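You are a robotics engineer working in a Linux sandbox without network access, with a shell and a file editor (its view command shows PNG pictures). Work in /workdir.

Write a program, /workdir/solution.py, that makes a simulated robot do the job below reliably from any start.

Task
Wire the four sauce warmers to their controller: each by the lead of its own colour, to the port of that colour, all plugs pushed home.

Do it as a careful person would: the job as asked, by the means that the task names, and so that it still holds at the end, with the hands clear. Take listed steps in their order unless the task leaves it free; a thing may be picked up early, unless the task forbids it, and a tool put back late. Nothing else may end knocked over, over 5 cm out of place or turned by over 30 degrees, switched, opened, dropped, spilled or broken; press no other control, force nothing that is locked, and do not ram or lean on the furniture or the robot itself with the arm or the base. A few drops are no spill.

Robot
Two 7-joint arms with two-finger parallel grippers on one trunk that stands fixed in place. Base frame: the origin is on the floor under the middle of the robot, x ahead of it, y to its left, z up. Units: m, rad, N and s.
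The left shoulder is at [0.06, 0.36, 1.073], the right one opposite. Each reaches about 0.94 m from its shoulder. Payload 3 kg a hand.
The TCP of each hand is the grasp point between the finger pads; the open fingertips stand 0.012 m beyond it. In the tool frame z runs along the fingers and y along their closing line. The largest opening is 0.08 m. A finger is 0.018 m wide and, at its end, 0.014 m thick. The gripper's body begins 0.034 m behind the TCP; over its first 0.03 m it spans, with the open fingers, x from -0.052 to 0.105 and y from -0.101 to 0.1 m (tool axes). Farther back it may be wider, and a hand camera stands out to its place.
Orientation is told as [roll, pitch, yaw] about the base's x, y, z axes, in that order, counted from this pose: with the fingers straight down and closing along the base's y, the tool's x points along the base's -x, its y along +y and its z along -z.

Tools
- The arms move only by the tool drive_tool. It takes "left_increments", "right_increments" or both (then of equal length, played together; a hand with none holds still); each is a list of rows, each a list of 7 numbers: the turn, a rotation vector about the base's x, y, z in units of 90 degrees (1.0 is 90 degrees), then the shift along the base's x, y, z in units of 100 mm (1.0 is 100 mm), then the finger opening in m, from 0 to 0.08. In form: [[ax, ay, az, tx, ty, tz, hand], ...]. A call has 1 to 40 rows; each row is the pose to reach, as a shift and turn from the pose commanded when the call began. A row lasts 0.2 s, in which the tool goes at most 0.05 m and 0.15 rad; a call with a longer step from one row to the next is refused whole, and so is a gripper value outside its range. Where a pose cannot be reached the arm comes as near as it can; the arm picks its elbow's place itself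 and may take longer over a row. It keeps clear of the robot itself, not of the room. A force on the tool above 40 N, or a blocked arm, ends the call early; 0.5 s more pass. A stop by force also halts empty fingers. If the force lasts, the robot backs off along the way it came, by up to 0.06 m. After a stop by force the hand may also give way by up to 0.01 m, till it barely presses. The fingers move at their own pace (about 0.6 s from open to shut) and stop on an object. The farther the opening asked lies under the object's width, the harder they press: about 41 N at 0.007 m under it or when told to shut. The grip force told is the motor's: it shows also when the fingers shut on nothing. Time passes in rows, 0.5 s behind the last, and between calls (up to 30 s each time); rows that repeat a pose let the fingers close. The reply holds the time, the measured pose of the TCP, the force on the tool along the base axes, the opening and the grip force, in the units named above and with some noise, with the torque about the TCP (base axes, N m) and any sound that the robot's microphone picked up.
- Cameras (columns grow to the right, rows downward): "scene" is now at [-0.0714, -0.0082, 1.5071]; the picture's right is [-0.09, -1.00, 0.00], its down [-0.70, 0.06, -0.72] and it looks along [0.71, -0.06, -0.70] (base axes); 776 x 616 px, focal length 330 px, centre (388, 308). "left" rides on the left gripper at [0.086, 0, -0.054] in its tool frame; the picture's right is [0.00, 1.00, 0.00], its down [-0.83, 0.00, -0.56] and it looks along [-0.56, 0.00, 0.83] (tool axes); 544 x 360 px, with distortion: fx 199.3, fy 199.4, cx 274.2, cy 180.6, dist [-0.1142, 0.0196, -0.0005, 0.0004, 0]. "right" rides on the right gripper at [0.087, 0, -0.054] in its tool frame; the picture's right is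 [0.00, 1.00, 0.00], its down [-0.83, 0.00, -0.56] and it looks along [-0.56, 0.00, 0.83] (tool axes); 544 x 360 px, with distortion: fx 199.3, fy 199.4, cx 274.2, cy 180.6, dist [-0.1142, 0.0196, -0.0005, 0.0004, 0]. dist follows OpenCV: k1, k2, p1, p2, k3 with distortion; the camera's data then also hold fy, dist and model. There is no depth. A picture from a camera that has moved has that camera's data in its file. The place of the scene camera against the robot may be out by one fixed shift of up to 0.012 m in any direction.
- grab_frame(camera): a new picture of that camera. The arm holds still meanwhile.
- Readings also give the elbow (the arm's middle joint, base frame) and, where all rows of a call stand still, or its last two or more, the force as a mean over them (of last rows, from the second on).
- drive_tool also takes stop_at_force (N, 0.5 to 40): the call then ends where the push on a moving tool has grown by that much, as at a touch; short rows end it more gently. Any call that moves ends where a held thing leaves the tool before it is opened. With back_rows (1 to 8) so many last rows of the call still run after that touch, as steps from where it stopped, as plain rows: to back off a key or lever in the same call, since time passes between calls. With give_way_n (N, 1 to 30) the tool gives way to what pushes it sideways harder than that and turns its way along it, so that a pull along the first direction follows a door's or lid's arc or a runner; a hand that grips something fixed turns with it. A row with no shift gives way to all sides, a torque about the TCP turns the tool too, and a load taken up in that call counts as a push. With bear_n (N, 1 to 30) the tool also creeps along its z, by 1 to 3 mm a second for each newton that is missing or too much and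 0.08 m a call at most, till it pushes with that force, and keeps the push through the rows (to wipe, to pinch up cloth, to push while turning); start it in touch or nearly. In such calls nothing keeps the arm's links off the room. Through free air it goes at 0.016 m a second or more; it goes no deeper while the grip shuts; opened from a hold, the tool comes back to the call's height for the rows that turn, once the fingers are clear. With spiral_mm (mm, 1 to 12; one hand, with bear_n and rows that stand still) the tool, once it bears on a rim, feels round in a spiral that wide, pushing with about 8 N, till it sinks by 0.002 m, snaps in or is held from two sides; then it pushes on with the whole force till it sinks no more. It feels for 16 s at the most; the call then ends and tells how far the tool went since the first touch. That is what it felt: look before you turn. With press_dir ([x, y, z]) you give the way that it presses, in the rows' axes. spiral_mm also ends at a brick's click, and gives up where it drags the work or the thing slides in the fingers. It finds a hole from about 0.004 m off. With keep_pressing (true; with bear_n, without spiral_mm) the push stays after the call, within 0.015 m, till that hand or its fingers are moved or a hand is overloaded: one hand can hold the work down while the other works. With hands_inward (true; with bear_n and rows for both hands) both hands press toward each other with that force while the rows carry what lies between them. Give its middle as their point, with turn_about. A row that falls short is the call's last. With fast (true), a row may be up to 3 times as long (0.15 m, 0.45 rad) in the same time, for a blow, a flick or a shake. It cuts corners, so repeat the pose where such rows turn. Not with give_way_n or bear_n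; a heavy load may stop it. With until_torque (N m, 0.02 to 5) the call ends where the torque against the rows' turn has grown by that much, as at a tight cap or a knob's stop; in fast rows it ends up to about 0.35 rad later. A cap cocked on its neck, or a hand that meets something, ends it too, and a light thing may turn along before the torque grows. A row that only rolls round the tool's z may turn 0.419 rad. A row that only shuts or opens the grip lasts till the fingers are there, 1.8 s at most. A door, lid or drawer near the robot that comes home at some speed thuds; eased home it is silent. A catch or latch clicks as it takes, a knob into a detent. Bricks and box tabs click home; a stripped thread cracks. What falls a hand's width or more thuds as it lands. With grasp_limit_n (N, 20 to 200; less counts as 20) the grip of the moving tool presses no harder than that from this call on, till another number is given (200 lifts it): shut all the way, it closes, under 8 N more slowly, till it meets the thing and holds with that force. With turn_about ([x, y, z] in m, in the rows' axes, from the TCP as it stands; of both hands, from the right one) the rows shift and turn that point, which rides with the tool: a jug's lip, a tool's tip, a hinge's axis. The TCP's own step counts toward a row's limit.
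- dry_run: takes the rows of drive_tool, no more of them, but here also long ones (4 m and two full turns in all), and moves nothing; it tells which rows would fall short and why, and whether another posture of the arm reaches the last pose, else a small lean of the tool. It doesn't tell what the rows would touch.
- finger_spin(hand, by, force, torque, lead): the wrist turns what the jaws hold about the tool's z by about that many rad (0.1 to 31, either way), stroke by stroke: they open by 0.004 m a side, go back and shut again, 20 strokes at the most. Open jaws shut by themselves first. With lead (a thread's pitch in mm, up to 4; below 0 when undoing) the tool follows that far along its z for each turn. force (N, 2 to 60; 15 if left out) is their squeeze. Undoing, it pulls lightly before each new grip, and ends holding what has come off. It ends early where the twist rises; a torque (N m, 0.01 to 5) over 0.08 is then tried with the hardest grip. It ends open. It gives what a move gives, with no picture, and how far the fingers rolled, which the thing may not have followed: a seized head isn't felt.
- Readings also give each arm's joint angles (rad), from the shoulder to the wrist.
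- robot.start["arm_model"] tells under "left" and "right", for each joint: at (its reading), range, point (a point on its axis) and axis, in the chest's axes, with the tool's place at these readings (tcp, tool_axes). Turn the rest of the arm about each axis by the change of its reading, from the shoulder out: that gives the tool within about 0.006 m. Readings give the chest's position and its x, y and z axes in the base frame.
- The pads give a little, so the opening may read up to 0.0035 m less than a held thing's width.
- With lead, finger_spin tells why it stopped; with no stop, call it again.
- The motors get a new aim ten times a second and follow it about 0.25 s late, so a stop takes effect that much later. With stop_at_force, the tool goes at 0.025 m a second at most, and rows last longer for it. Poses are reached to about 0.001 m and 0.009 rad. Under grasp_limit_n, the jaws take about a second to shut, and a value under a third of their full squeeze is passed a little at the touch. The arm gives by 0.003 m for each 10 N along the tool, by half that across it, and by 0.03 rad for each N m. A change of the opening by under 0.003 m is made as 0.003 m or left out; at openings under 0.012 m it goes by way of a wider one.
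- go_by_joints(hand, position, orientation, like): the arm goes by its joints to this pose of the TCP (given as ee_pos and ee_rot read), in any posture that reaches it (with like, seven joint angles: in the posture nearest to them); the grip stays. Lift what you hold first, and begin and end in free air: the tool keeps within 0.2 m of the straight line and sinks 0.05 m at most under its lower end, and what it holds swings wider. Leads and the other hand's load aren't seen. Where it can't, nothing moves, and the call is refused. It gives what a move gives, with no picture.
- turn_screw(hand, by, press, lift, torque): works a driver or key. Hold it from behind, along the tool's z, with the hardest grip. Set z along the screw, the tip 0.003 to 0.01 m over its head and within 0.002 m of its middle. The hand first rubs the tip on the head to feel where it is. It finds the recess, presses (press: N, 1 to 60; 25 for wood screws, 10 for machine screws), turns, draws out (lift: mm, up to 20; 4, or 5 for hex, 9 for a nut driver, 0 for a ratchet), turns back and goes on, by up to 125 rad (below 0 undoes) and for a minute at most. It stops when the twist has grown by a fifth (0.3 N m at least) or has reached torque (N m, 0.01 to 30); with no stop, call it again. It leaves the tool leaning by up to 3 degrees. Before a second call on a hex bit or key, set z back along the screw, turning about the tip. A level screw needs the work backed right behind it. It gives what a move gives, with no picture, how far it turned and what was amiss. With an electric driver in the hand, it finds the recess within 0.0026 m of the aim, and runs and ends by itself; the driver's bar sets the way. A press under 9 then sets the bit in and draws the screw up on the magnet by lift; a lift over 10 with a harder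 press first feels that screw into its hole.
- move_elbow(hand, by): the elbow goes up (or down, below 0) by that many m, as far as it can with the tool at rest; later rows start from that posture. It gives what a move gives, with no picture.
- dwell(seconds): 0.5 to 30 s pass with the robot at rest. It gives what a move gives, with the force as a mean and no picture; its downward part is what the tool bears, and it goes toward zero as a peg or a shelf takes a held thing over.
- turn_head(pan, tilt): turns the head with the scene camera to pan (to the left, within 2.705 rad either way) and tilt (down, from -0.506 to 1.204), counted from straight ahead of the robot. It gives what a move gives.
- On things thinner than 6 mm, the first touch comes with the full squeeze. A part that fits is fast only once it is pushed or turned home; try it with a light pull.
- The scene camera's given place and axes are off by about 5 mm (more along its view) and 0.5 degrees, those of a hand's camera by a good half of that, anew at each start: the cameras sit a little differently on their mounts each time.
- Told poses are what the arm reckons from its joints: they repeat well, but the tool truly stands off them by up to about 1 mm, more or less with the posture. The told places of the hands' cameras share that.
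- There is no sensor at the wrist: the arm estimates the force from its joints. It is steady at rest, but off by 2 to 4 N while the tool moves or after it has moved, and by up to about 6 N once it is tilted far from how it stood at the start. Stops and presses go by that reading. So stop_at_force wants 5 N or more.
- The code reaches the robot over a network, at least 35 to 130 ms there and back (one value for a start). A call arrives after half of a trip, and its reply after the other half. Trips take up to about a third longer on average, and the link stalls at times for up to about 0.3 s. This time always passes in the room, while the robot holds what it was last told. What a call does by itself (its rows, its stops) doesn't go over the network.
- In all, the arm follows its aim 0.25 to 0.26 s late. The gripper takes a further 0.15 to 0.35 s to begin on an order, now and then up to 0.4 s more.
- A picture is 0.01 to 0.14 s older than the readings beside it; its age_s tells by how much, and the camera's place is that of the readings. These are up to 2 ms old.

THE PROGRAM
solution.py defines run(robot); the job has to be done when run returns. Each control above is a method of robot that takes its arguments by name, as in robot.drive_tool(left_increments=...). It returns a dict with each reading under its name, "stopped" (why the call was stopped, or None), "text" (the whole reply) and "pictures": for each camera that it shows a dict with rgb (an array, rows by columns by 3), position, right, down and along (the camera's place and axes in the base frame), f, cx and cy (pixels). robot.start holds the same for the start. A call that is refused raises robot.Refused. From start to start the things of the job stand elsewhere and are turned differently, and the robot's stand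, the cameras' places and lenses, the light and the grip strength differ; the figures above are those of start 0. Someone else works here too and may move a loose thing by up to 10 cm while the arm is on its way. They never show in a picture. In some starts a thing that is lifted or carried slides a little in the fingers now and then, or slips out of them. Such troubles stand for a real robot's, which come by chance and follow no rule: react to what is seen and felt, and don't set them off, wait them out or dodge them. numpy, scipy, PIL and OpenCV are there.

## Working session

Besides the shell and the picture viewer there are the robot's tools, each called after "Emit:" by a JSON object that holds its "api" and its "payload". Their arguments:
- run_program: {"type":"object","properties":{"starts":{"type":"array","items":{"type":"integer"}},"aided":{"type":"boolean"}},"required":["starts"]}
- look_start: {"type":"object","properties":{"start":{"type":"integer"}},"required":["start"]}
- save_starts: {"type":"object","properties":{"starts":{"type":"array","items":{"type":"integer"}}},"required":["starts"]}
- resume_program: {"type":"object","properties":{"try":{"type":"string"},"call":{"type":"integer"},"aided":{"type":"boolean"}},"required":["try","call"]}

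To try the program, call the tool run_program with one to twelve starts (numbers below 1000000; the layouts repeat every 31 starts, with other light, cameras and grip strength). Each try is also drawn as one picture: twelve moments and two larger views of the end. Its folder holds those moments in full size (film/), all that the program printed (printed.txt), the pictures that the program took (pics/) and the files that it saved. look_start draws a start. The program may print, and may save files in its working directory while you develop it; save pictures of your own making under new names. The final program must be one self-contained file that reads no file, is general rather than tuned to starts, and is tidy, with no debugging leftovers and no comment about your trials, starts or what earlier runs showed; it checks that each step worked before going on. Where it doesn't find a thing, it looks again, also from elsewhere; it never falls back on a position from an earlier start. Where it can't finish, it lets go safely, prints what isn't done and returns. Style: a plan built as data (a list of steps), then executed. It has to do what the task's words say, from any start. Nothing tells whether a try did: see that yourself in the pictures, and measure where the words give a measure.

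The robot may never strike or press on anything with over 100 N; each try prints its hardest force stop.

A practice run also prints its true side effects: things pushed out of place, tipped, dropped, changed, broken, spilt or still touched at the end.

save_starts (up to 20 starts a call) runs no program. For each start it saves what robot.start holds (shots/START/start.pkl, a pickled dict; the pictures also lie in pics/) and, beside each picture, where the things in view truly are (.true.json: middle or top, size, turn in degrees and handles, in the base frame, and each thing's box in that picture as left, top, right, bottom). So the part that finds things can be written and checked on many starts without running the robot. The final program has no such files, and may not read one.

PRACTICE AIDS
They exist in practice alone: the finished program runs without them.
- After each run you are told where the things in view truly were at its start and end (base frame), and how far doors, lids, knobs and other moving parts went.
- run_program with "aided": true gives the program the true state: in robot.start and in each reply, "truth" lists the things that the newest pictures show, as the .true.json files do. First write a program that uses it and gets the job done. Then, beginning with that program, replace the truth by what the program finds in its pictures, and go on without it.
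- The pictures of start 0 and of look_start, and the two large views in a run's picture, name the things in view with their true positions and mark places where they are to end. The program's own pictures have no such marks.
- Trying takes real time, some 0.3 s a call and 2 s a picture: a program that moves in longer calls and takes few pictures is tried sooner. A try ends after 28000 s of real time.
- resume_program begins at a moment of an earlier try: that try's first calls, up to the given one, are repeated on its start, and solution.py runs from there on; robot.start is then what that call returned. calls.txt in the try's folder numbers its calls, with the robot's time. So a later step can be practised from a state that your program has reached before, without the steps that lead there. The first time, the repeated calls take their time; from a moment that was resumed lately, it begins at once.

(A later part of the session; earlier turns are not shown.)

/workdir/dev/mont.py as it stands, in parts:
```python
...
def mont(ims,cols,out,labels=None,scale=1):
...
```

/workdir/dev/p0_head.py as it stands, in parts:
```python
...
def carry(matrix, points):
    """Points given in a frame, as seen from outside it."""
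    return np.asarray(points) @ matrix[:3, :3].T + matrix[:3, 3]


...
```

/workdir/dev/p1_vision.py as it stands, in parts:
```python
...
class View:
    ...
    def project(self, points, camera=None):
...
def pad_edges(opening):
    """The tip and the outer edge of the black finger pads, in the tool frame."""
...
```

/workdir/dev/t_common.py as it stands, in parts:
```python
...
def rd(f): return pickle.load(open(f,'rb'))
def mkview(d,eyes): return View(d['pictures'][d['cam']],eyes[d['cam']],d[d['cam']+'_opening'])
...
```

```bash
cd /workdir && cat dev/p0_head.py dev/p1_vision.py
```

```text
"""Wire four sauce warmers to their controller, each by the lead of its own colour.

The hand cameras are first calibrated on the robot's own fingertips. The boxes and
plugs are then found by fitting their shapes to the pictures. The plan is a list of
steps, one for each socket: fetch a plug of its colour, push it home, check the seat.
"""
import itertools
import math
from dataclasses import dataclass, field

import cv2
import numpy as np
from scipy.optimize import least_squares
from scipy.spatial.transform import Rotation

HANDS = ("left", "right")
SIDE = {"left": 1, "right": -1}
UP = np.array([0.0, 0.0, 1.0])

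# Sizes of the things, in metres.
BENCH_HEIGHT = 0.74            # first guess for the search; measured from the boxes
SOCKET_HEIGHT = 0.034          # over the table
PORT_PITCH = 0.045
PLUG_HALF_WIDTH = 0.0065
PLUG_HALF_LENGTH = 0.0135      # of the square body
PLUG_TIP = 0.0235              # from the middle of the body
PLUG_TAIL = 0.0245
PIN_LENGTH = PLUG_TIP - PLUG_HALF_LENGTH
LEAD_LENGTH = 0.52

# Colours as (log red/green, log green/blue).
WOOD = np.array([0.18, 0.27])
COLOURS = {
    "green": np.array([-0.50, 0.42]),
    "blue": np.array([-0.37, -0.50]),
    "yellow": np.array([0.32, 1.15]),
    "red": np.array([1.00, 0.20]),
}


# ---------------------------------------------------------------- geometry

def heading(yaw):
    return np.array([math.cos(yaw), math.sin(yaw), 0.0])


def leftward(yaw):
    return heading(yaw + math.pi / 2)


def wrap(angle):
    return (angle + math.pi) % (2 * math.pi) - math.pi


def turned(order, angles):
    return Rotation.from_euler(order, angles).as_matrix()


def frame(axes, origin):
    matrix = np.eye(4)
    matrix[:3, :3], matrix[:3, 3] = axes, origin
    return matrix


def carry(matrix, points):
    """Points given in a frame, as seen from outside it."""
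    return np.asarray(points) @ matrix[:3, :3].T + matrix[:3, 3]


def grid(*axes):
    return np.array(list(itertools.product(*axes)), float)


def ramp(values, low, high):
    return np.clip((values - low) / (high - low), 0.0, 1.0)


FINGERS_DOWN = np.diag([-1.0, 1.0, -1.0])


def told_tool(readings, hand):
    """The tool's frame from a set of readings."""
    axes = turned("xyz", readings[hand + "_ee_rot"]) @ FINGERS_DOWN
    return frame(axes, readings[hand + "_ee_pos"])


# ---------------------------------------------------------------- cameras

def picture_frame(picture):
    axes = np.column_stack([picture[key] for key in ("right", "down", "along")])
    return frame(Rotation.from_matrix(axes).as_matrix(), picture["position"])


class Eye:
    """What is known of one hand camera: its place on the tool and its colour cast."""

    def __init__(self, readings, hand):
        camera = picture_frame(readings["pictures"][hand])
        self.told_mount = np.linalg.inv(told_tool(readings, hand)) @ camera
        self.mount = self.told_mount
        self.cast = np.zeros(2)


def sample(image, pixels):
    """Bilinear samples of an image; zero outside it."""
    flat = np.ascontiguousarray(pixels, np.float32).reshape(-1, pixels.shape[-2], 2)
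    return cv2.remap(image, flat, None, cv2.INTER_LINEAR).reshape(pixels.shape[:-1])


class View:
    """One picture of a hand camera, with maps of what each pixel shows."""

    def __init__(self, picture, eye, opening):
        self.picture, self.eye, self.opening = picture, eye, opening
        self.tool = picture_frame(picture) @ np.linalg.inv(eye.told_mount)
        self.camera = self.tool @ eye.mount
        rgb = cv2.GaussianBlur(picture["rgb"].astype(np.float32), (0, 0), 0.6)
        logs = np.log(rgb + 5.0)
        self.chroma = logs[..., :2] - logs[..., 1:]
        self.maps = {"light": np.log(rgb.mean(2) + 10.0)}
        for colour in COLOURS:
            self.maps[colour] = self.likeness(colour)
        self.maps["any"] = np.max([self.maps[colour] for colour in COLOURS], axis=0)
        self.clear = self.past_the_hand()

    def likeness(self, colour):
        """How much each pixel is of this colour rather than wood or grey, 0 to 1."""
        plain = WOOD * (0.4 if colour == "blue" else 1.0)
        way = COLOURS[colour] - plain
        off = self.chroma - (self.eye.cast + plain).astype(np.float32)
        along = off @ way / (way @ way)
        across = np.abs(off @ [way[1], -way[0]]) / (way @ way)
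        pure = ramp(across / np.maximum(along, 0.3), 0.9, 0.55)
        return (ramp(along, 0.25, 0.75) * pure).astype(np.float32)

    def past_the_hand(self):
        """1 where the view isn't blocked by the camera's own hand."""
        clear = np.ones(self.chroma.shape[:2], np.float32)
        half = self.opening / 2
        for side in (1, -1):
            pad = grid([-0.0095, 0.0095], side * (half + np.array([0.0, 0.0135])), [-0.008, 0.0095])
            root = grid([-0.011, 0.011], side * (half + np.array([0.008, 0.028])), [-0.026, -0.04])
            neck = grid([-0.010, 0.010], side * (half + np.array([0.005, 0.0145])), [-0.007])
            for part in (pad, np.vstack([neck, root])):
                outline = cv2.convexHull(self.project(carry(self.tool, part)).astype(np.float32))
                cv2.fillConvexPoly(clear, np.round(outline).astype(np.int32), 0.0)
        rim = self.project(carry(self.tool, grid([0.016], np.linspace(-0.11, 0.11, 23), [-0.030])))
        width, height = clear.shape[::-1]
        body = np.vstack([[0, rim[0, 1]], rim, [width, rim[-1, 1]], [width, height], [0, height]])
        cv2.fillPoly(clear, [np.round(body).astype(np.int32)], 0.0)
        return clear

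    def project(self, points, camera=None):
        camera = self.camera if camera is None else camera
        local = (np.asarray(points) - camera[:3, 3]) @ camera[:3, :3]
        depth = np.maximum(local[..., 2], 1e-3)
        x, y = np.clip(local[..., 0] / depth, -4, 4), np.clip(local[..., 1] / depth, -4, 4)
        k1, k2, p1, p2, k3 = self.picture.get("dist", np.zeros(5))
        r2 = x * x + y * y
        radial = 1 + r2 * (k1 + r2 * (k2 + r2 * k3))
        u = x * radial + 2 * p1 * x * y + p2 * (r2 + 2 * x * x)
        v = y * radial + 2 * p2 * x * y + p1 * (r2 + 2 * y * y)
        fx, fy = self.picture["f"], self.picture.get("fy", self.picture["f"])
        return np.stack([fx * u + self.picture["cx"], fy * v + self.picture["cy"]], -1)

    def look_up(self, name, points):
        """A map's values at points in space, and whether the points are in view."""
        pixels = self.project(points)
        return sample(self.maps[name], pixels), sample(self.clear, pixels) > 0.99


def measure_cast(view, table_z):
    """The camera's colour cast, from the table top right ahead of it."""
    x, y = view.camera[:2, 3]
    patch = grid(x + np.linspace(0.06, 0.17, 23), y + np.linspace(-0.2, 0.2, 41), [table_z])
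    pixels = view.project(patch)
    chroma = [np.median(sample(np.ascontiguousarray(view.chroma[..., k]), pixels)) for k in (0, 1)]
    return np.clip(np.array(chroma) - WOOD, -0.12, 0.12)


# ---------------------------------------------------------------- fitting edges

@dataclass
class Edges:
    """Points on the edges of a model; each map rises in the direction `rise`."""
    points: list = field(default_factory=list)
    along: list = field(default_factory=list)
    rise: list = field(default_factory=list)
    maps: list = field(default_factory=list)

    def add(self, point, along, rise, name):
        self.points.append(point)
        self.along.append(along)
        self.rise.append(rise)
        self.maps.append(name)

    def line(self, start, end, rise, name, count):
        start, end = np.array(start), np.array(end)
        for point in np.linspace(start, end, count):
            self.add(point, (end - start) / np.linalg.norm(end - start), rise, name)


def trace_edges(view, edges, place, reach, camera=None, masked=True):
    """Where the picture shows each edge point: pixel, normal, and whether it was found."""
    points = np.array(edges.points)
    pixels = view.project(carry(place, points), camera)
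    along = view.project(carry(place, points + 1e-4 * np.array(edges.along)), camera) - pixels
    rise = view.project(carry(place, points + 1e-4 * np.array(edges.rise)), camera) - pixels
    normal = along[:, ::-1] * [1, -1] / (np.linalg.norm(along, axis=1, keepdims=True) + 1e-9)
    normal *= np.sign((normal * rise).sum(1, keepdims=True))
    steps = np.arange(-reach - 1, reach + 1.01, 0.5)
    track = pixels[:, None] + steps[:, None] * normal[:, None]
    profile = np.zeros(track.shape[:2])
    for name in set(edges.maps):
        mine = np.array(edges.maps) == name
        profile[mine] = sample(view.maps[name], track[mine])
    slope = profile[:, 4:] - profile[:, :-4]
    steps = steps[2:-2]
    best = np.argmax(slope * (1 - 0.3 * (steps / reach) ** 2), axis=1)
    peak = slope[np.arange(len(best)), best]
    near = np.abs(steps - steps[best][:, None]) <= 2
    weight = np.clip(slope - 0.5 * peak[:, None], 0, None) * near + 1e-9 * near
    shift = (weight * steps).sum(1) / weight.sum(1)
    found = peak > 0.15
    if masked:
        beside = pixels[:, None] + np.array([-2, 0, 2])[:, None] * normal[:, None]
        visible = sample(view.clear, beside).min(1) > 0.99
    else:
        visible = np.ones(len(points), bool)
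    return pixels + shift[:, None] * normal, normal, found & visible, visible


def pad_edges(opening):
    """The tip and the outer edge of the black finger pads, in the tool frame."""
    edges = Edges()
    x, tip, outer = 0.0088, 0.0087, 0.0077
    for side in (1, -1):
        y = side * (opening / 2 + np.array([0.0025, outer - 0.0015, outer]))
        edges.line((x, y[0], tip), (x, y[1], tip), (0, 0, 1), "light", 6)
        edges.line((x, y[2], -0.004), (x, y[2], tip - 0.002), (0, side, 0), "light", 8)
    return edges


def find_pad_shift(view, edges, part):
    """The shift in pixels that best lays one pad's edges on the picture."""
    points = np.array(edges.points)[part]
    inner, outer = (view.project(carry(view.tool, points + step * np.array(edges.rise)[part]))
                    for step in (-0.0009, 0.0009))
    shifts = grid(np.arange(-26, 27), np.arange(-26, 27))
    light = view.maps["light"]
    dark = sample(light, inner + shifts[:, None])
    step = np.minimum(sample(light, outer + shifts[:, None]) - dark, 0.6)
    score = np.minimum(step[:, :6].mean(1), step[:, 6:].mean(1)) + 0.5 * step.mean(1)
    return shifts[np.argmax(score - 0.3 * dark.mean(1))]


def calibrate_mount(views):
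    """The camera's true place on the tool, from its own pads; None if they don't fit."""
    told = views[0].eye.told_mount

    def mount(change):
        return frame(Rotation.from_rotvec(change[3:]).as_matrix() @ told[:3, :3], told[:3, 3] + change[:3])

    def misfit(change, targets):
        errors = [change / ([0.008] * 3 + [0.008] * 3)]
        for view, edges, (pixels, normal, found, _) in zip(views, models, targets):
            seen = view.project(edges.points, mount(change))
            errors.append(((seen - pixels) * normal).sum(1)[found] / 0.5)
        return np.concatenate(errors)

    models = [pad_edges(view.opening) for view in views]
    targets = []
    for view, edges in zip(views, models):
        _, normal, _, everywhere = trace_edges(view, edges, view.tool, 3, masked=False)
        pixels = view.project(carry(view.tool, edges.points))
        for part in (slice(0, 14), slice(14, 28)):
            pixels[part] += find_pad_shift(view, edges, part)
        targets.append((pixels, normal, everywhere, everywhere))
    change = np.zeros(6)
    for reach in (4, 3, 3):
        change = least_squares(misfit, change, args=(targets,), loss="soft_l1", x_scale=0.001).x
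        targets = [trace_edges(view, edges, view.tool, reach, view.tool @ mount(change), False)
                   for view, edges in zip(views, models)]
    change = least_squares(misfit, change, args=(targets,), loss="cauchy", x_scale=0.001).x
    agreeing = np.sum(np.abs(misfit(change, targets)[6:]) < 1.6) / (28 * len(views))
    return mount(change) if agreeing > 0.75 and np.abs(change[:3]).max() < 0.012 else None


# ---------------------------------------------------------------- searching the table

def match_on_table(views, groups, score, area, step, yaws, table_z):
    """Slide a pattern over the table at several turns.

    groups is a list of (map name, points); score turns the groups' mean values into
    one number. Returns the best score and its yaw for each place, and the places.
    """
    margin = int(max(np.linalg.norm(points[:, :2], axis=1).max() for _, points in groups) / step) + 2
    xs = np.arange(area[0] - margin * step, area[1] + margin * step, step)
    ys = np.arange(area[2] - margin * step, area[3] + margin * step, step)
    plane = np.stack(np.meshgrid(xs, ys, [table_z], indexing="ij"), -1)[:, :, 0]
    rows, columns = len(xs) - 2 * margin, len(ys) - 2 * margin
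    layers = {}
    for name, points in groups:
        for z in set(points[:, 2]):
            if (name, z) not in layers:
                layers[name, z] = [view.look_up(name, plane + z * UP) for view in views]
    for key, seen in layers.items():
        layers[key] = [np.dstack([value * visible, visible]).astype(np.float32) for value, visible in seen]
    best, best_yaw = np.full((rows, columns), -1.0), np.zeros((rows, columns))
    for yaw, index in itertools.product(yaws, range(len(views))):
        means, shown = [], 1.0
        for name, points in groups:
            cells = np.round(points @ turned("z", yaw).T / step).astype(int) + margin
            total = np.zeros((rows, columns, 2), np.float32)
            for (i, j, _), z in zip(cells, points[:, 2]):
                total += layers[name, z][index][i:i + rows, j:j + columns]
            means.append(total[..., 0] / np.maximum(total[..., 1], 1))
            shown = np.minimum(shown, total[..., 1] / len(points))
        value = score(*means) * ramp(shown, 0.15, 0.6)
        better = value > best
        best[better], best_yaw[better] = value[better], yaw
    return best, best_yaw, plane[margin:-margin, margin:-margin]


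def peaks(best, best_yaw, places, spacing, least, count):
    """The strongest separate matches as (score, place, yaw)."""
    best, found = best.copy(), []
    while len(found) < count and best.max() > least:
        cell = np.unravel_index(np.argmax(best), best.shape)
        found.append((best[cell], places[cell].copy(), best_yaw[cell]))
        best[np.linalg.norm(places - places[cell], axis=2) < spacing] = -1
    return found


def around(point, radius):
    return point[0] - radius, point[0] + radius, point[1] - radius, point[1] + radius


# ---------------------------------------------------------------- boxes

@dataclass
class Box:
    """A warmer or the controller. Its origin is on the front face, level with the sockets;
    x points into the box, y to the left."""
    colours: tuple              # of its sockets, from left to right
    origin: np.ndarray
    yaw: float

    @property
    def is_warmer(self):
        return len(self.colours) == 1

    @property
    def place(self):
        return frame(turned("z", self.yaw), self.origin)

    def offsets(self):
        count = len(self.colours)
        return PORT_PITCH * ((count - 1) / 2 - np.arange(count))

    def socket(self, colour):
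        return self.origin + leftward(self.yaw) * self.offsets()[self.colours.index(colour)]

    def edges(self):
        edges = Edges()
        if self.is_warmer:
            plate, top, bottom, label, counts = 0.0165, 0.0097, -0.016, 0.056, (8, 18)
        else:
            plate, top, bottom, label, counts = 0.095, 0.0115, -0.0255, 0.0205, (30, 6)
        inner = plate - 0.003
        edges.line((0, -inner, bottom), (0, inner, bottom), (0, 0, 1), "light", counts[0])
        if self.is_warmer:
            edges.line((0, -inner, top), (0, inner, top), (0, 0, -1), "light", counts[0])
        for side in (1, -1):
            edges.line((0, side * plate, bottom + 0.003), (0, side * plate, top - 0.003),
                       (0, -side, 0), "light", 8)
        for colour, y in zip(self.colours, self.offsets()):
            for z, rise in ((0.0122, 1), (0.026, -1)):
                edges.line((0, y - label + 0.003, z), (0, y + label - 0.003, z), (0, 0, rise), colour, counts[1])
            for side in (1, -1):
                edges.line((0, y + side * label, 0.015), (0, y + side * label, 0.023), (0, -side, 0), colour, 4)
            for angle in np.arange(12) * math.pi / 6:
                out = np.array([0, math.cos(angle), math.sin(angle)])
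                edges.add([0, y, 0] + 0.0032 * out, np.cross([1, 0, 0], out), out, "light")
        return edges


def face_points(ys, zs):
    return grid([0.0], ys, SOCKET_HEIGHT + np.array(zs))


def search_box(views, colour, area, yaws, table_z):
    """Rough places of the warmer of a colour, or of the controller if the colour is None."""
    if colour:
        band = face_points([-0.05, -0.042, -0.034, 0.034, 0.042, 0.05], [0.019])
        lid = grid([0.012], [-0.05, -0.042, 0.042, 0.05], [SOCKET_HEIGHT + 0.028])
        groups = [(colour, np.vstack([band, lid])),
                  (colour, face_points([-0.045, -0.03, 0.03, 0.045], [0.004, -0.012])),
                  ("light", face_points([-0.011, -0.007, 0.007, 0.011], [0.004, -0.003, -0.011])),
                  ("light", np.vstack([face_points([-0.024, 0.024, 0.04], [0.004, -0.003, -0.011]),
                                       face_points([-0.01, 0.0, 0.01], [-0.023])]))]
    else:
        ports = PORT_PITCH * (np.arange(4) - 1.5)
        band = face_points(np.concatenate([ports - 0.015, ports + 0.015]), [0.015, 0.023])
        strip = face_points(np.linspace(-0.088, 0.088, 9), [0.005, -0.018])
        groups = [("any", band), ("any", strip), ("light", strip),
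                  ("light", np.vstack([face_points(np.linspace(-0.088, 0.088, 7), [-0.03]),
                                       face_points([-0.099, 0.099], [0.005, -0.018])]))]

    def score(on_label, off_label, on_plate, off_plate):
        label, plate = on_label - off_label, (on_plate - off_plate) / (0.9 if colour else 0.5)
        return np.minimum(label, plate) + 0.2 * (label + np.minimum(plate, 1.2))

    found = peaks(*match_on_table(views, groups, score, area, 0.003, yaws, table_z), 0.02, 0.25, 3)
    boxes = [Box((colour,), place + SOCKET_HEIGHT * UP, yaw) for _, place, yaw in found]
    if colour is None:
        for box in boxes:
            box.colours = read_port_colours(views, box)
    return boxes


def read_port_colours(views, box):
    """The order of the colours over the controller's ports, from left to right."""
    strength = {}
    for port, colour in itertools.product(range(4), COLOURS):
        label = grid([0.0], PORT_PITCH * (1.5 - port) + np.linspace(-0.016, 0.016, 9), [0.015, 0.019, 0.023])
        seen = [view.look_up(colour, carry(box.place, label)) for view in views]
        strength[port, colour] = sum((value * visible).sum() for value, visible in seen)
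    return max(itertools.permutations(COLOURS),
               key=lambda order: sum(strength[pair] for pair in enumerate(order)))


def fit_box(views, box, reaches=(4, 3, 2), height_doubt=0.003):
    """Refine a box on the edges of its front. Returns it and the share of edges that agree."""
    edges = box.edges()
    points = np.array(edges.points)
    is_light = np.array(edges.maps) == "light"
    start = np.array([*box.origin, box.yaw, 0.0, 0.0])
    doubt = np.array([0.02, 0.02, height_doubt, 0.15, 0.3, 0.3])

    def misfit(state, targets):
        errors = [(state - start) / doubt]
        world = carry(frame(turned("z", state[3]), state[:3]), points)
        bleed = np.where(is_light, state[4], state[5])
        for view, (pixels, normal, found, _) in zip(views, targets):
            errors.append((((view.project(world) - pixels) * normal).sum(1) + bleed)[found] / 0.6)
        return np.concatenate(errors)

    state = start
    for reach in reaches:
        place = frame(turned("z", state[3]), state[:3])
        targets = [trace_edges(view, edges, place, reach) for view in views]
        state = least_squares(misfit, state, args=(targets,), loss="cauchy", f_scale=max(1, reach / 2),
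                              x_scale=[0.001, 0.001, 0.001, 0.02, 0.3, 0.3]).x
    visible = sum(target[3].sum() for target in targets)
    agreeing = np.sum(np.abs(misfit(state, targets)[6:]) < 1.7) / max(visible, 40 * len(views))
    return Box(box.colours, state[:3], state[3]), agreeing


def find_box(views, colour, area, yaws, table_z):
    """The best-fitting box in an area, or None."""
    fits = [fit_box(views, box, height_doubt=0.001) for box in search_box(views, colour, area, yaws, table_z)]
    box, agreeing = max(fits, key=lambda fit: fit[1], default=(None, 0))
    return box if agreeing > 0.4 else None
```

```bash
cd /workdir && cat dev/t_common.py dev/t1.py dev/base.py dev/geo.py dev/mont.py dev/mk.sh
```

```text
import sys,pickle,glob,time,json; sys.path.insert(0,'/workdir/dev')
for _f in ('p0_head','p1_vision','p2_plugs'):
    try: exec(compile(open(f'/workdir/dev/{_f}.py').read(),_f,'exec'))
    except FileNotFoundError: pass
from mont import mont
A=np.array
np.set_printoptions(precision=1,suppress=True,linewidth=200)
STARTS=[0,1,3,5,7,10,13,17,20,23,28,29]
def rd(f): return pickle.load(open(f,'rb'))
def mkview(d,eyes): return View(d['pictures'][d['cam']],eyes[d['cam']],d[d['cam']+'_opening'])
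def session(s):
    st=rd(f'/workdir/shots/{s}/start.pkl'); eyes={h:Eye(st,h) for h in HANDS}
    D={f.split('/')[-1][:-4]:rd(f) for f in sorted(glob.glob(f'/workdir/runs/009_start{s}/p0*.pkl'))}
    for h in HANDS:
        ov=[d for k,d in D.items() if 'over' in k and d['cam']==h][0]
        eyes[h].cast=measure_cast(mkview(ov,eyes),.74)
        m=calibrate_mount([mkview(d,eyes) for k,d in D.items() if '_cal_' in k and d['cam']==h][:2])
        if m is None: print('cal failed',s,h)
        else: eyes[h].mount=m
    T={}
    for d in list(D.values())[::-1]:
        for t in d['truth']: T[t['name'] if 'plug' not in t['name'] else (t['name'],round(t['centre'][0]*50),round(t['centre'][1]*50))]=t
    return eyes,D,T
NAMES={'red':'gravy warmer','yellow':'curry warmer','green':'pesto warmer','blue':'cream warmer',None:'warmer controller'}
def truebox(t):
    a=math.radians(t['yaw']+90); c=A(t['centre'])-heading(a)*t['size'][1]/2; c[2]=.774; return c,a
from t_common import *
E=[]
for s in STARTS:
    t0=time.time(); eyes,D,T=session(s)
    print(s,[(((e.mount-e.told_mount)[:3,3]*1000),Rotation.from_matrix(e.mount[:3,:3]@e.told_mount[:3,:3].T).as_rotvec()*1000,e.cast*100) for e in eyes.values()][0],'%.1fs'%(time.time()-t0))
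    V=[mkview(d,eyes) for k,d in D.items() if 'over' in k]; out=''
    for c,n in NAMES.items():
        t0=time.time(); b=find_box(V,c,(.62,1.0,-.62,.62),np.radians(np.arange(-42,43,7)),.74)
        if b is None: out+=f' {c} NONE'; continue
        if n in T: o,a=truebox(T[n]); out+=f' {c} {(b.origin-o)*1000} {math.degrees(b.yaw-a):.1f} q{fit_box(V,b)[1]:.2f}'
    print('   ',out,b.colours,'%.1fs'%(time.time()-t0))
import math, time, pickle
import numpy as np, cv2
from scipy.spatial.transform import Rotation as Rot
R0=np.diag([-1.,1,-1])
def rot_of(rpy): return Rot.from_euler('xyz',rpy).as_matrix()@R0
def tool(yaw,tilt=0.,roll=0.): return rot_of([roll,-tilt,yaw])
class Bot:
    def __init__(s,robot):
        s.r=robot; s.last=robot.start; s.grip={'left':.08,'right':.08}; s.n=0; s.log=[]
    def pose(s,h): return np.array(s.last[h+'_ee_pos']),rot_of(s.last[h+'_ee_rot'])
    def take(s,rep):
        s.last={**s.last,**rep}; return rep
    def rows(s,h,p,R=None,grip=None,step=.04,turn=.12,hold=0):
        p0,Ra=s.pose(h)
        if grip is not None: s.grip[h]=grip
        d=np.array(p)-p0; w=np.zeros(3) if R is None else Rot.from_matrix(R@Ra.T).as_rotvec()
        n=max(1,math.ceil(np.linalg.norm(d)/step),math.ceil(np.linalg.norm(w)/turn))
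        rows=[[*(w*k/n/(math.pi/2)),*(d*k/n/.1),s.grip[h]] for k in range(1,n+1)]
        return [[float(v) for v in r] for r in rows+[rows[-1]]*hold]
    def move(s,h,p,R=None,grip=None,step=.04,turn=.12,hold=0,**kw):
        t=time.time()
        rep=s.take(s.r.drive_tool(**{h+'_increments':s.rows(h,p,R,grip,step,turn,hold)},**kw))
        (rep["stopped"] or np.linalg.norm(s.pose(h)[0]-p)>.003) and s.show(h,rep,t,p); return rep
    def rel(s,h,d,n=1,grip=None,hold=0,**kw):
        t=time.time()
        if grip is not None: s.grip[h]=grip
        rows=[[0,0,0,*[float(v) for v in np.array(d)*k/n/.1],s.grip[h]] for k in range(1,n+1)]
        rep=s.take(s.r.drive_tool(**{h+'_increments':rows+[rows[-1]]*hold},**kw)); s.show(h,rep,t); return rep
    def show(s,h,rep,t,p=None):
        extra=[l for l in rep['text'].split('\n') if 'joints allow' not in l and not l.startswith(('left_','right_','clock','chest','head'))]
        print(f"[{rep['clock']:.1f} real {time.time()-t:.1f}] {h}",rep[h+'_ee_pos'],rep[h+'_ee_rot'],'F',rep[h+'_wrist_force'],'T',rep[h+'_wrist_torque'],'op',rep[h+'_opening'],rep[h+'_grip_force'],'' if p is None else 'err %s'%np.round((np.array(rep[h+'_ee_pos'])-p)*1000,1),rep['stopped'],extra,list(rep.get('pictures',{})))
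    def pic(s,cam,name=None):
        t=time.time()
        rep=s.take(s.r.grab_frame(camera=cam)); p=rep['pictures'][cam]
        s.n+=1
        pickle.dump({**s.last,'cam':cam},open(f'p{s.n:03d}_{name or ""}_{cam}.pkl','wb'))
        pass
        return p
A=np.array
import pickle,numpy as np,cv2,glob,sys
sys.path.insert(0,'/workdir/dev')
from top import proj
from mont import mont
A=np.array
def load(f):
    f=glob.glob(f)[0]; d=pickle.load(open(f,'rb')); p=d['pictures'][d['cam']]; p['rd']=d; return p
def rays(p,uv):
    uv=np.array(uv,float).reshape(-1,1,2)
    K=A([[p['f'],0,p['cx']],[0,p.get('fy',p['f']),p['cy']],[0,0,1]])
    n=cv2.undistortPointsIter(uv,K,A(p.get('dist',np.zeros(5))),None,None,(3,50,1e-9)).reshape(-1,2)
    d=n[:,:1]*p['right']+n[:,1:]*p['down']+p['along']; return d/np.linalg.norm(d,axis=1,keepdims=True)
def tri(os,ds):
    M=sum(np.eye(3)-np.outer(d,d) for d in ds); b=sum((np.eye(3)-np.outer(d,d))@o for o,d in zip(os,ds)); X=np.linalg.solve(M,b)
    return X,[np.linalg.norm(np.cross(X-o,d))*1000 for o,d in zip(os,ds)]
def rect(p,o,ex,ey,ur,vr,res,grid=None):
    U,V=np.meshgrid(np.arange(*ur,res),np.arange(*vr,res))
    uv=proj(p,A(o)+U[...,None]*A(ex)+V[...,None]*A(ey)).astype(np.float32)
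    im=cv2.remap(p['rgb'],uv[...,0],uv[...,1],cv2.INTER_CUBIC)
    if grid:
        for u in np.arange(np.ceil(ur[0]/grid),ur[1]/grid):
            x=int(round((u*grid-ur[0])/res)); im[::4,min(x,im.shape[1]-1)]=(255,255,255) if u else (255,0,255)
        for v in np.arange(np.ceil(vr[0]/grid),vr[1]/grid):
            y=int(round((v*grid-vr[0])/res)); im[min(y,im.shape[0]-1),::4]=(255,255,255) if v else (255,0,255)
    return im
def dark(p,u,v,r=8):
    g=p['rgb'].astype(float).mean(2)
    for _ in range(4):
        a,b=int(round(u)),int(round(v)); w=g[b-r:b+r+1,a-r:a+r+1]; m=np.clip((np.median(w)+w.min())/2-w,0,None)
        Y,X=np.mgrid[b-r:b+r+1,a-r:a+r+1]; u,v=(m*X).sum()/m.sum(),(m*Y).sum()/m.sum()
    return u,v
import sys,pickle,cv2,numpy as np
def mont(ims,cols,out,labels=None,scale=1):
    h=max(i.shape[0] for i in ims); w=max(i.shape[1] for i in ims); L=[]
    for k,i in enumerate(ims):
        c=np.zeros((h,w,3),np.uint8); c[:i.shape[0],:i.shape[1]]=i
        if scale!=1: c=cv2.resize(c,None,fx=scale,fy=scale,interpolation=cv2.INTER_CUBIC if scale>1 else cv2.INTER_AREA)
        if labels: cv2.putText(c,str(labels[k]),(3,14),0,.45,(255,255,255),1)
        L.append(c)
    while len(L)%cols: L.append(L[0]*0)
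    cv2.imwrite(out,np.vstack([np.hstack(L[i:i+cols]) for i in range(0,len(L),cols)])[...,::-1])
if __name__=='__main__':
    cols=int(sys.argv[1]); sc=float(sys.argv[2]); ims=[]
    for f in sys.argv[3:]:
        d=pickle.load(open(f,'rb')); im=d['pictures'][d['cam']]['rgb']
        ims.append(im[::-1,::-1] if d['cam']!='scene' else cv2.resize(im,(454,360)))
    mont(ims,cols,'/workdir/dev/a.png',[f.split('/')[-1] for f in sys.argv[3:]],sc)
#!/bin/bash
cd /workdir; cat "$@" > solution.py; python3 -m py_compile solution.py
```

View /workdir/start0/pics/000_scene.png

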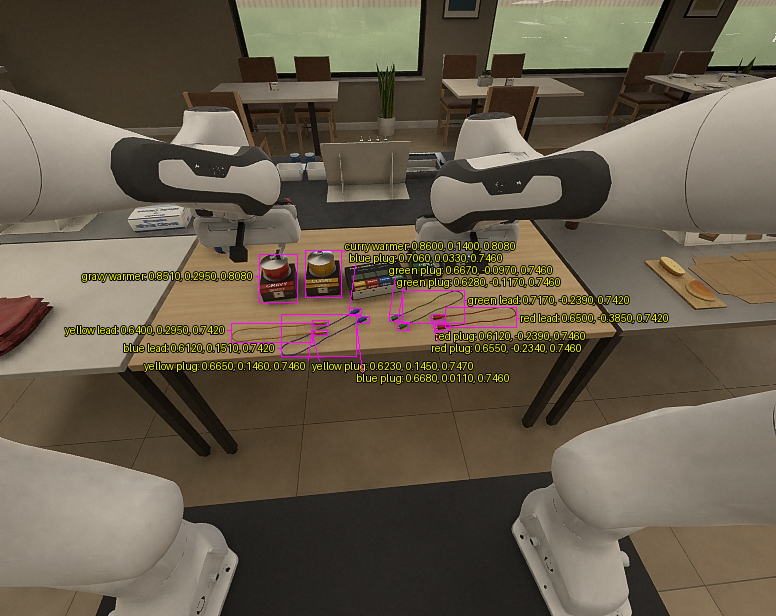

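```bash
cd /workdir && ls runs/009_start0/ && cat > dev/t2.py <<'EOF'
from t_common import *
ims=[]
for s in [0,1,3,5]:
    st=rd(f'/workdir/shots/{s}/start.pkl'); eyes={h:Eye(st,h) for h in HANDS}
    for h in HANDS:
        fs=sorted(glob.glob(f'/workdir/runs/009_start{s}/p0*_cal_{h}.pkl'))
        d=rd(fs[2]); v=mkview(d,eyes)
        e=pad_edges(v.opening); px=v.project(carry(v.tool,e.points))
        im=v.picture['rgb']; x0,y0=200,230; k=4
        c=cv2.resize(im[y0:y0+120,x0:x0+150],None,fx=k,fy=k,interpolation=cv2.INTER_CUBIC)
        c=np.clip((c/255.)**.6*255,0,255).astype(np.uint8)
        for p in px: cv2.circle(c,tuple(np.round((p-[x0,y0]+.5)*k-.5).astype(int)),1,(255,0,0),-1)
        ims.append(c); print(s,h,v.opening,px.mean(0))
mont(ims[:6],3,'/workdir/dev/a.png')
EOF
cd dev && python3 t2.py
```

```text
calls.txt
film
film.png
p001_over_left.pkl
p002_over_right.pkl
p003_cal_left.pkl
p004_cal_right.pkl
p005_cal_left.pkl
p006_cal_right.pkl
p007_cal_left.pkl
p008_cal_right.pkl
p009_s_scene.pkl
p010_far_gravy_left.pkl
p011_side_gravy_left.pkl
p012_near_gravy_left.pkl
p013_far_curry_left.pkl
p014_side_curry_left.pkl
p015_near_curry_left.pkl
p016_far_warmer_left.pkl
p017_side_warmer_left.pkl
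p018_near_warmer_left.pkl
p019_plughigh_left.pkl
p020_plugmid_left.pkl
p021_pluglow_left.pkl
p022_far_pesto_right.pkl
p023_side_pesto_right.pkl
p024_near_pesto_right.pkl
p025_far_warmer_right.pkl
p026_side_warmer_right.pkl
p027_near_warmer_right.pkl
p028_plughigh_right.pkl
p029_plugmid_right.pkl
p030_pluglow_right.pkl
pics
printed.txt
solution.py
0 left 0.0201 [273.  245.8]
0 right 0.0201 [274.9 248.9]
1 left 0.02 [275.  245.9]
1 right 0.02 [271.9 246.5]
3 left 0.0201 [275.1 247.1]
3 right 0.0201 [274.5 245.3]
5 left 0.0201 [272.  247.5]
5 right 0.0201 [275.9 246.7]
```

View /workdir/dev/a.png

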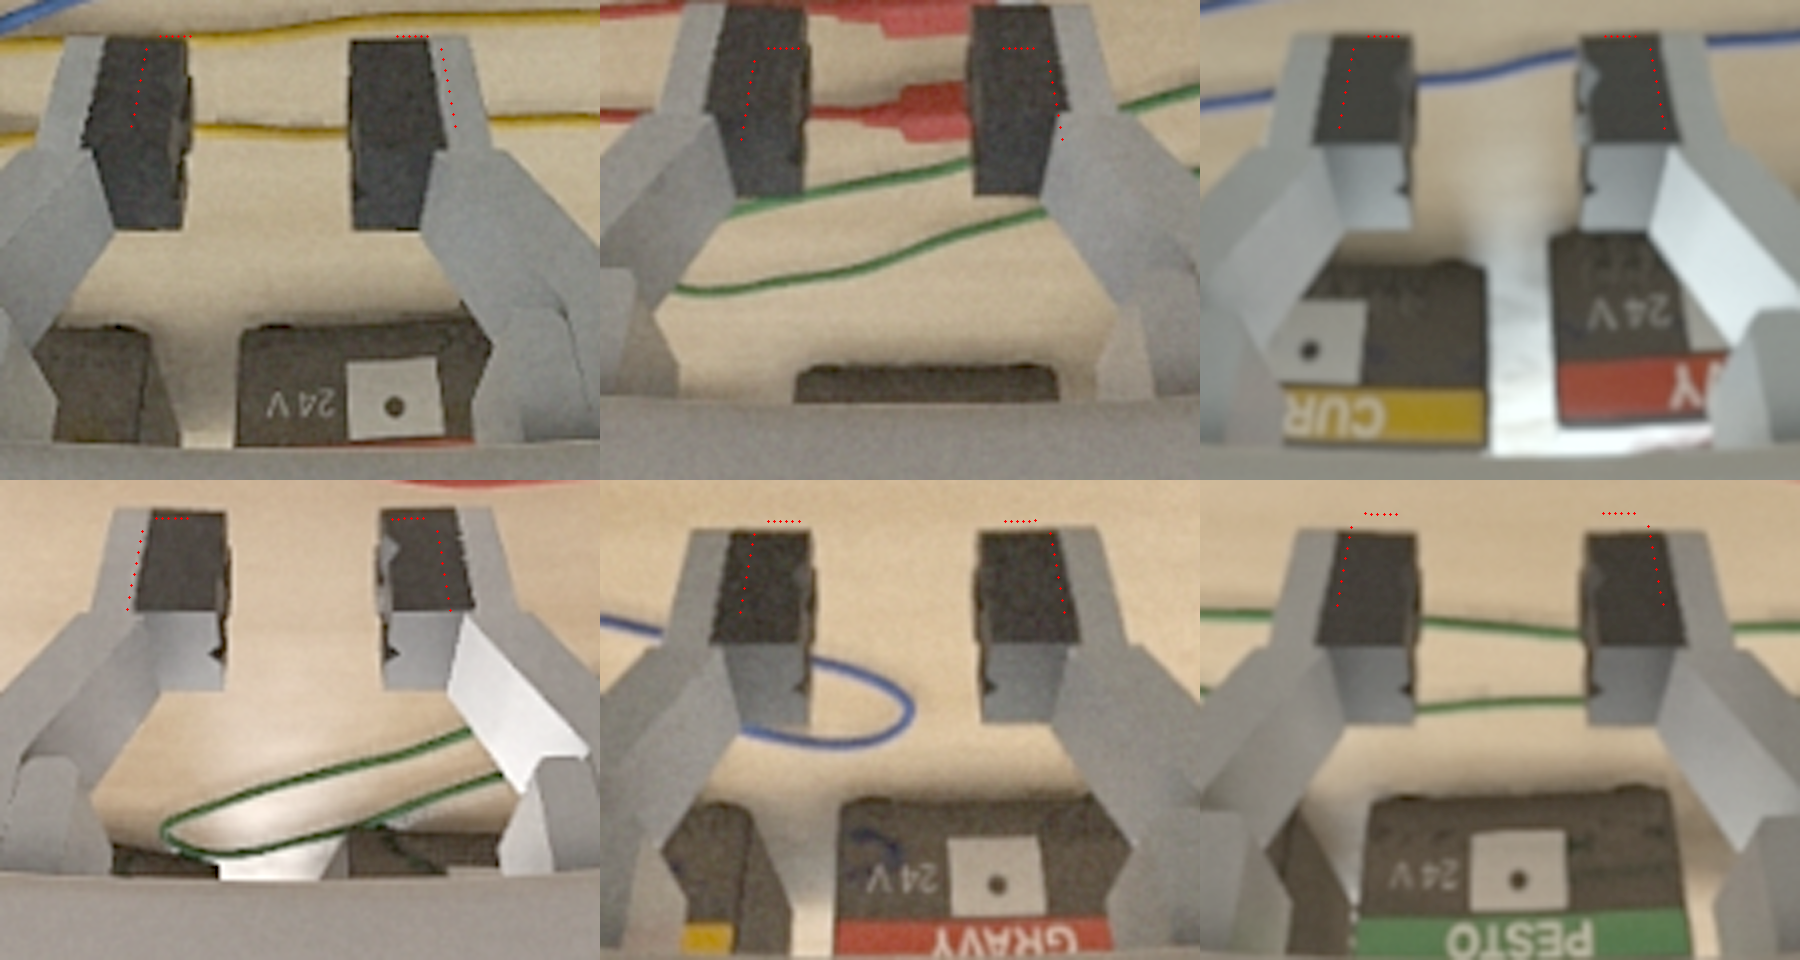

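```bash
cd /workdir/dev && python3 - <<'EOF'
from t_common import *
d=rd('/workdir/runs/009_start0/p016_far_warmer_left.pkl')
for t in d['truth']: print(t)
print({k:v for k,v in d['pictures']['left'].items() if k!='rgb'})
EOF
python3 mont.py 3 1 ../runs/009_start0/p001* ../runs/009_start0/p002* ../runs/009_start0/p010* ../runs/009_start0/p016* ../runs/009_start0/p017* ../runs/009_start0/p018* ../runs/009_start0/p019* ../runs/009_start0/p020* ../runs/009_start0/p021*
```

```text
{'name': 'red lead', 'centre': [0.65, -0.385, 0.742], 'corners': [[0.614, -0.261, 0.746], [0.648, -0.495, 0.742], [0.678, -0.492, 0.742], [0.658, -0.256, 0.746]], 'top_z': 0.746}
{'name': 'red plug', 'centre': [0.612, -0.239, 0.746], 'size': [0.013, 0.013, 0.048], 'yaw': -68.0, 'tilt': 90, 'foot_top_z': [0.74, 0.753]}
{'name': 'red plug', 'centre': [0.655, -0.234, 0.746], 'size': [0.013, 0.013, 0.048], 'yaw': 11.0, 'tilt': 90, 'foot_top_z': [0.74, 0.753]}
{'name': 'yellow lead', 'centre': [0.64, 0.295, 0.742], 'corners': [[0.623, 0.408, 0.742], [0.623, 0.167, 0.747], [0.664, 0.167, 0.746], [0.652, 0.411, 0.742]], 'top_z': 0.747}
{'name': 'yellow plug', 'centre': [0.623, 0.145, 0.747], 'size': [0.013, 0.013, 0.048], 'yaw': -90.0, 'tilt': 89, 'foot_top_z': [0.74, 0.754]}
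{'name': 'yellow plug', 'centre': [0.665, 0.146, 0.746], 'size': [0.013, 0.013, 0.048], 'yaw': 74.0, 'tilt': 90, 'foot_top_z': [0.74, 0.753]}
{'name': 'green lead', 'centre': [0.717, -0.239, 0.742], 'corners': [[0.638, -0.137, 0.746], [0.749, -0.343, 0.742], [0.782, -0.329, 0.742], [0.677, -0.116, 0.746]], 'top_z': 0.746}
{'name': 'green plug', 'centre': [0.628, -0.117, 0.746], 'size': [0.013, 0.013, 0.048], 'yaw': -128.0, 'tilt': 90, 'foot_top_z': [0.74, 0.753]}
{'name': 'green plug', 'centre': [0.667, -0.097, 0.746], 'size': [0.013, 0.013, 0.048], 'yaw': 28.0, 'tilt': 90, 'foot_top_z': [0.74, 0.753]}
{'name': 'blue lead', 'centre': [0.612, 0.151, 0.742], 'corners': [[0.545, 0.24, 0.742], [0.657, 0.029, 0.746], [0.695, 0.052, 0.746], [0.575, 0.254, 0.742]], 'top_z': 0.746}
{'name': 'blue plug', 'centre': [0.668, 0.011, 0.746], 'size': [0.013, 0.013, 0.048], 'yaw': 163.0, 'tilt': 90, 'foot_top_z': [0.74, 0.753]}
{'name': 'blue plug', 'centre': [0.706, 0.033, 0.746], 'size': [0.013, 0.013, 0.048], 'yaw': 130.0, 'tilt': 90, 'foot_top_z': [0.74, 0.753]}
{'name': 'warmer controller', 'centre': [0.838, -0.044, 0.771], 'size': [0.2, 0.12, 0.062], 'yaw': -80.0, 'tilt': 0, 'foot_top_z': [0.74, 0.802]}
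{'name': 'curry warmer', 'centre': [0.86, 0.14, 0.808], 'size': [0.115, 0.13, 0.136], 'yaw': -90.0, 'tilt': 0, 'foot_top_z': [0.74, 0.876]}
{'name': 'pesto warmer', 'centre': [0.919, -0.236, 0.808], 'size': [0.115, 0.13, 0.136], 'yaw': -89.0, 'tilt': 0, 'foot_top_z': [0.74, 0.876]}
{'name': 'gravy warmer', 'centre': [0.851, 0.295, 0.808], 'size': [0.115, 0.13, 0.136], 'yaw': -84.0, 'tilt': 0, 'foot_top_z': [0.74, 0.876]}
{'position': array([ 0.6, -0.1,  0.9]), 'right': array([-0.2,  1. ,  0. ]), 'down': array([0.7, 0.1, 0.7]), 'along': array([ 0.7,  0.1, -0.7]), 'f': 199.3, 'cx': 274.2, 'cy': 180.6, 'fy': 199.4, 'dist': array([-0.1,  0. , -0. ,  0. ,  0. ]), 'model': 'radial', 'age_s': 0.025}
```

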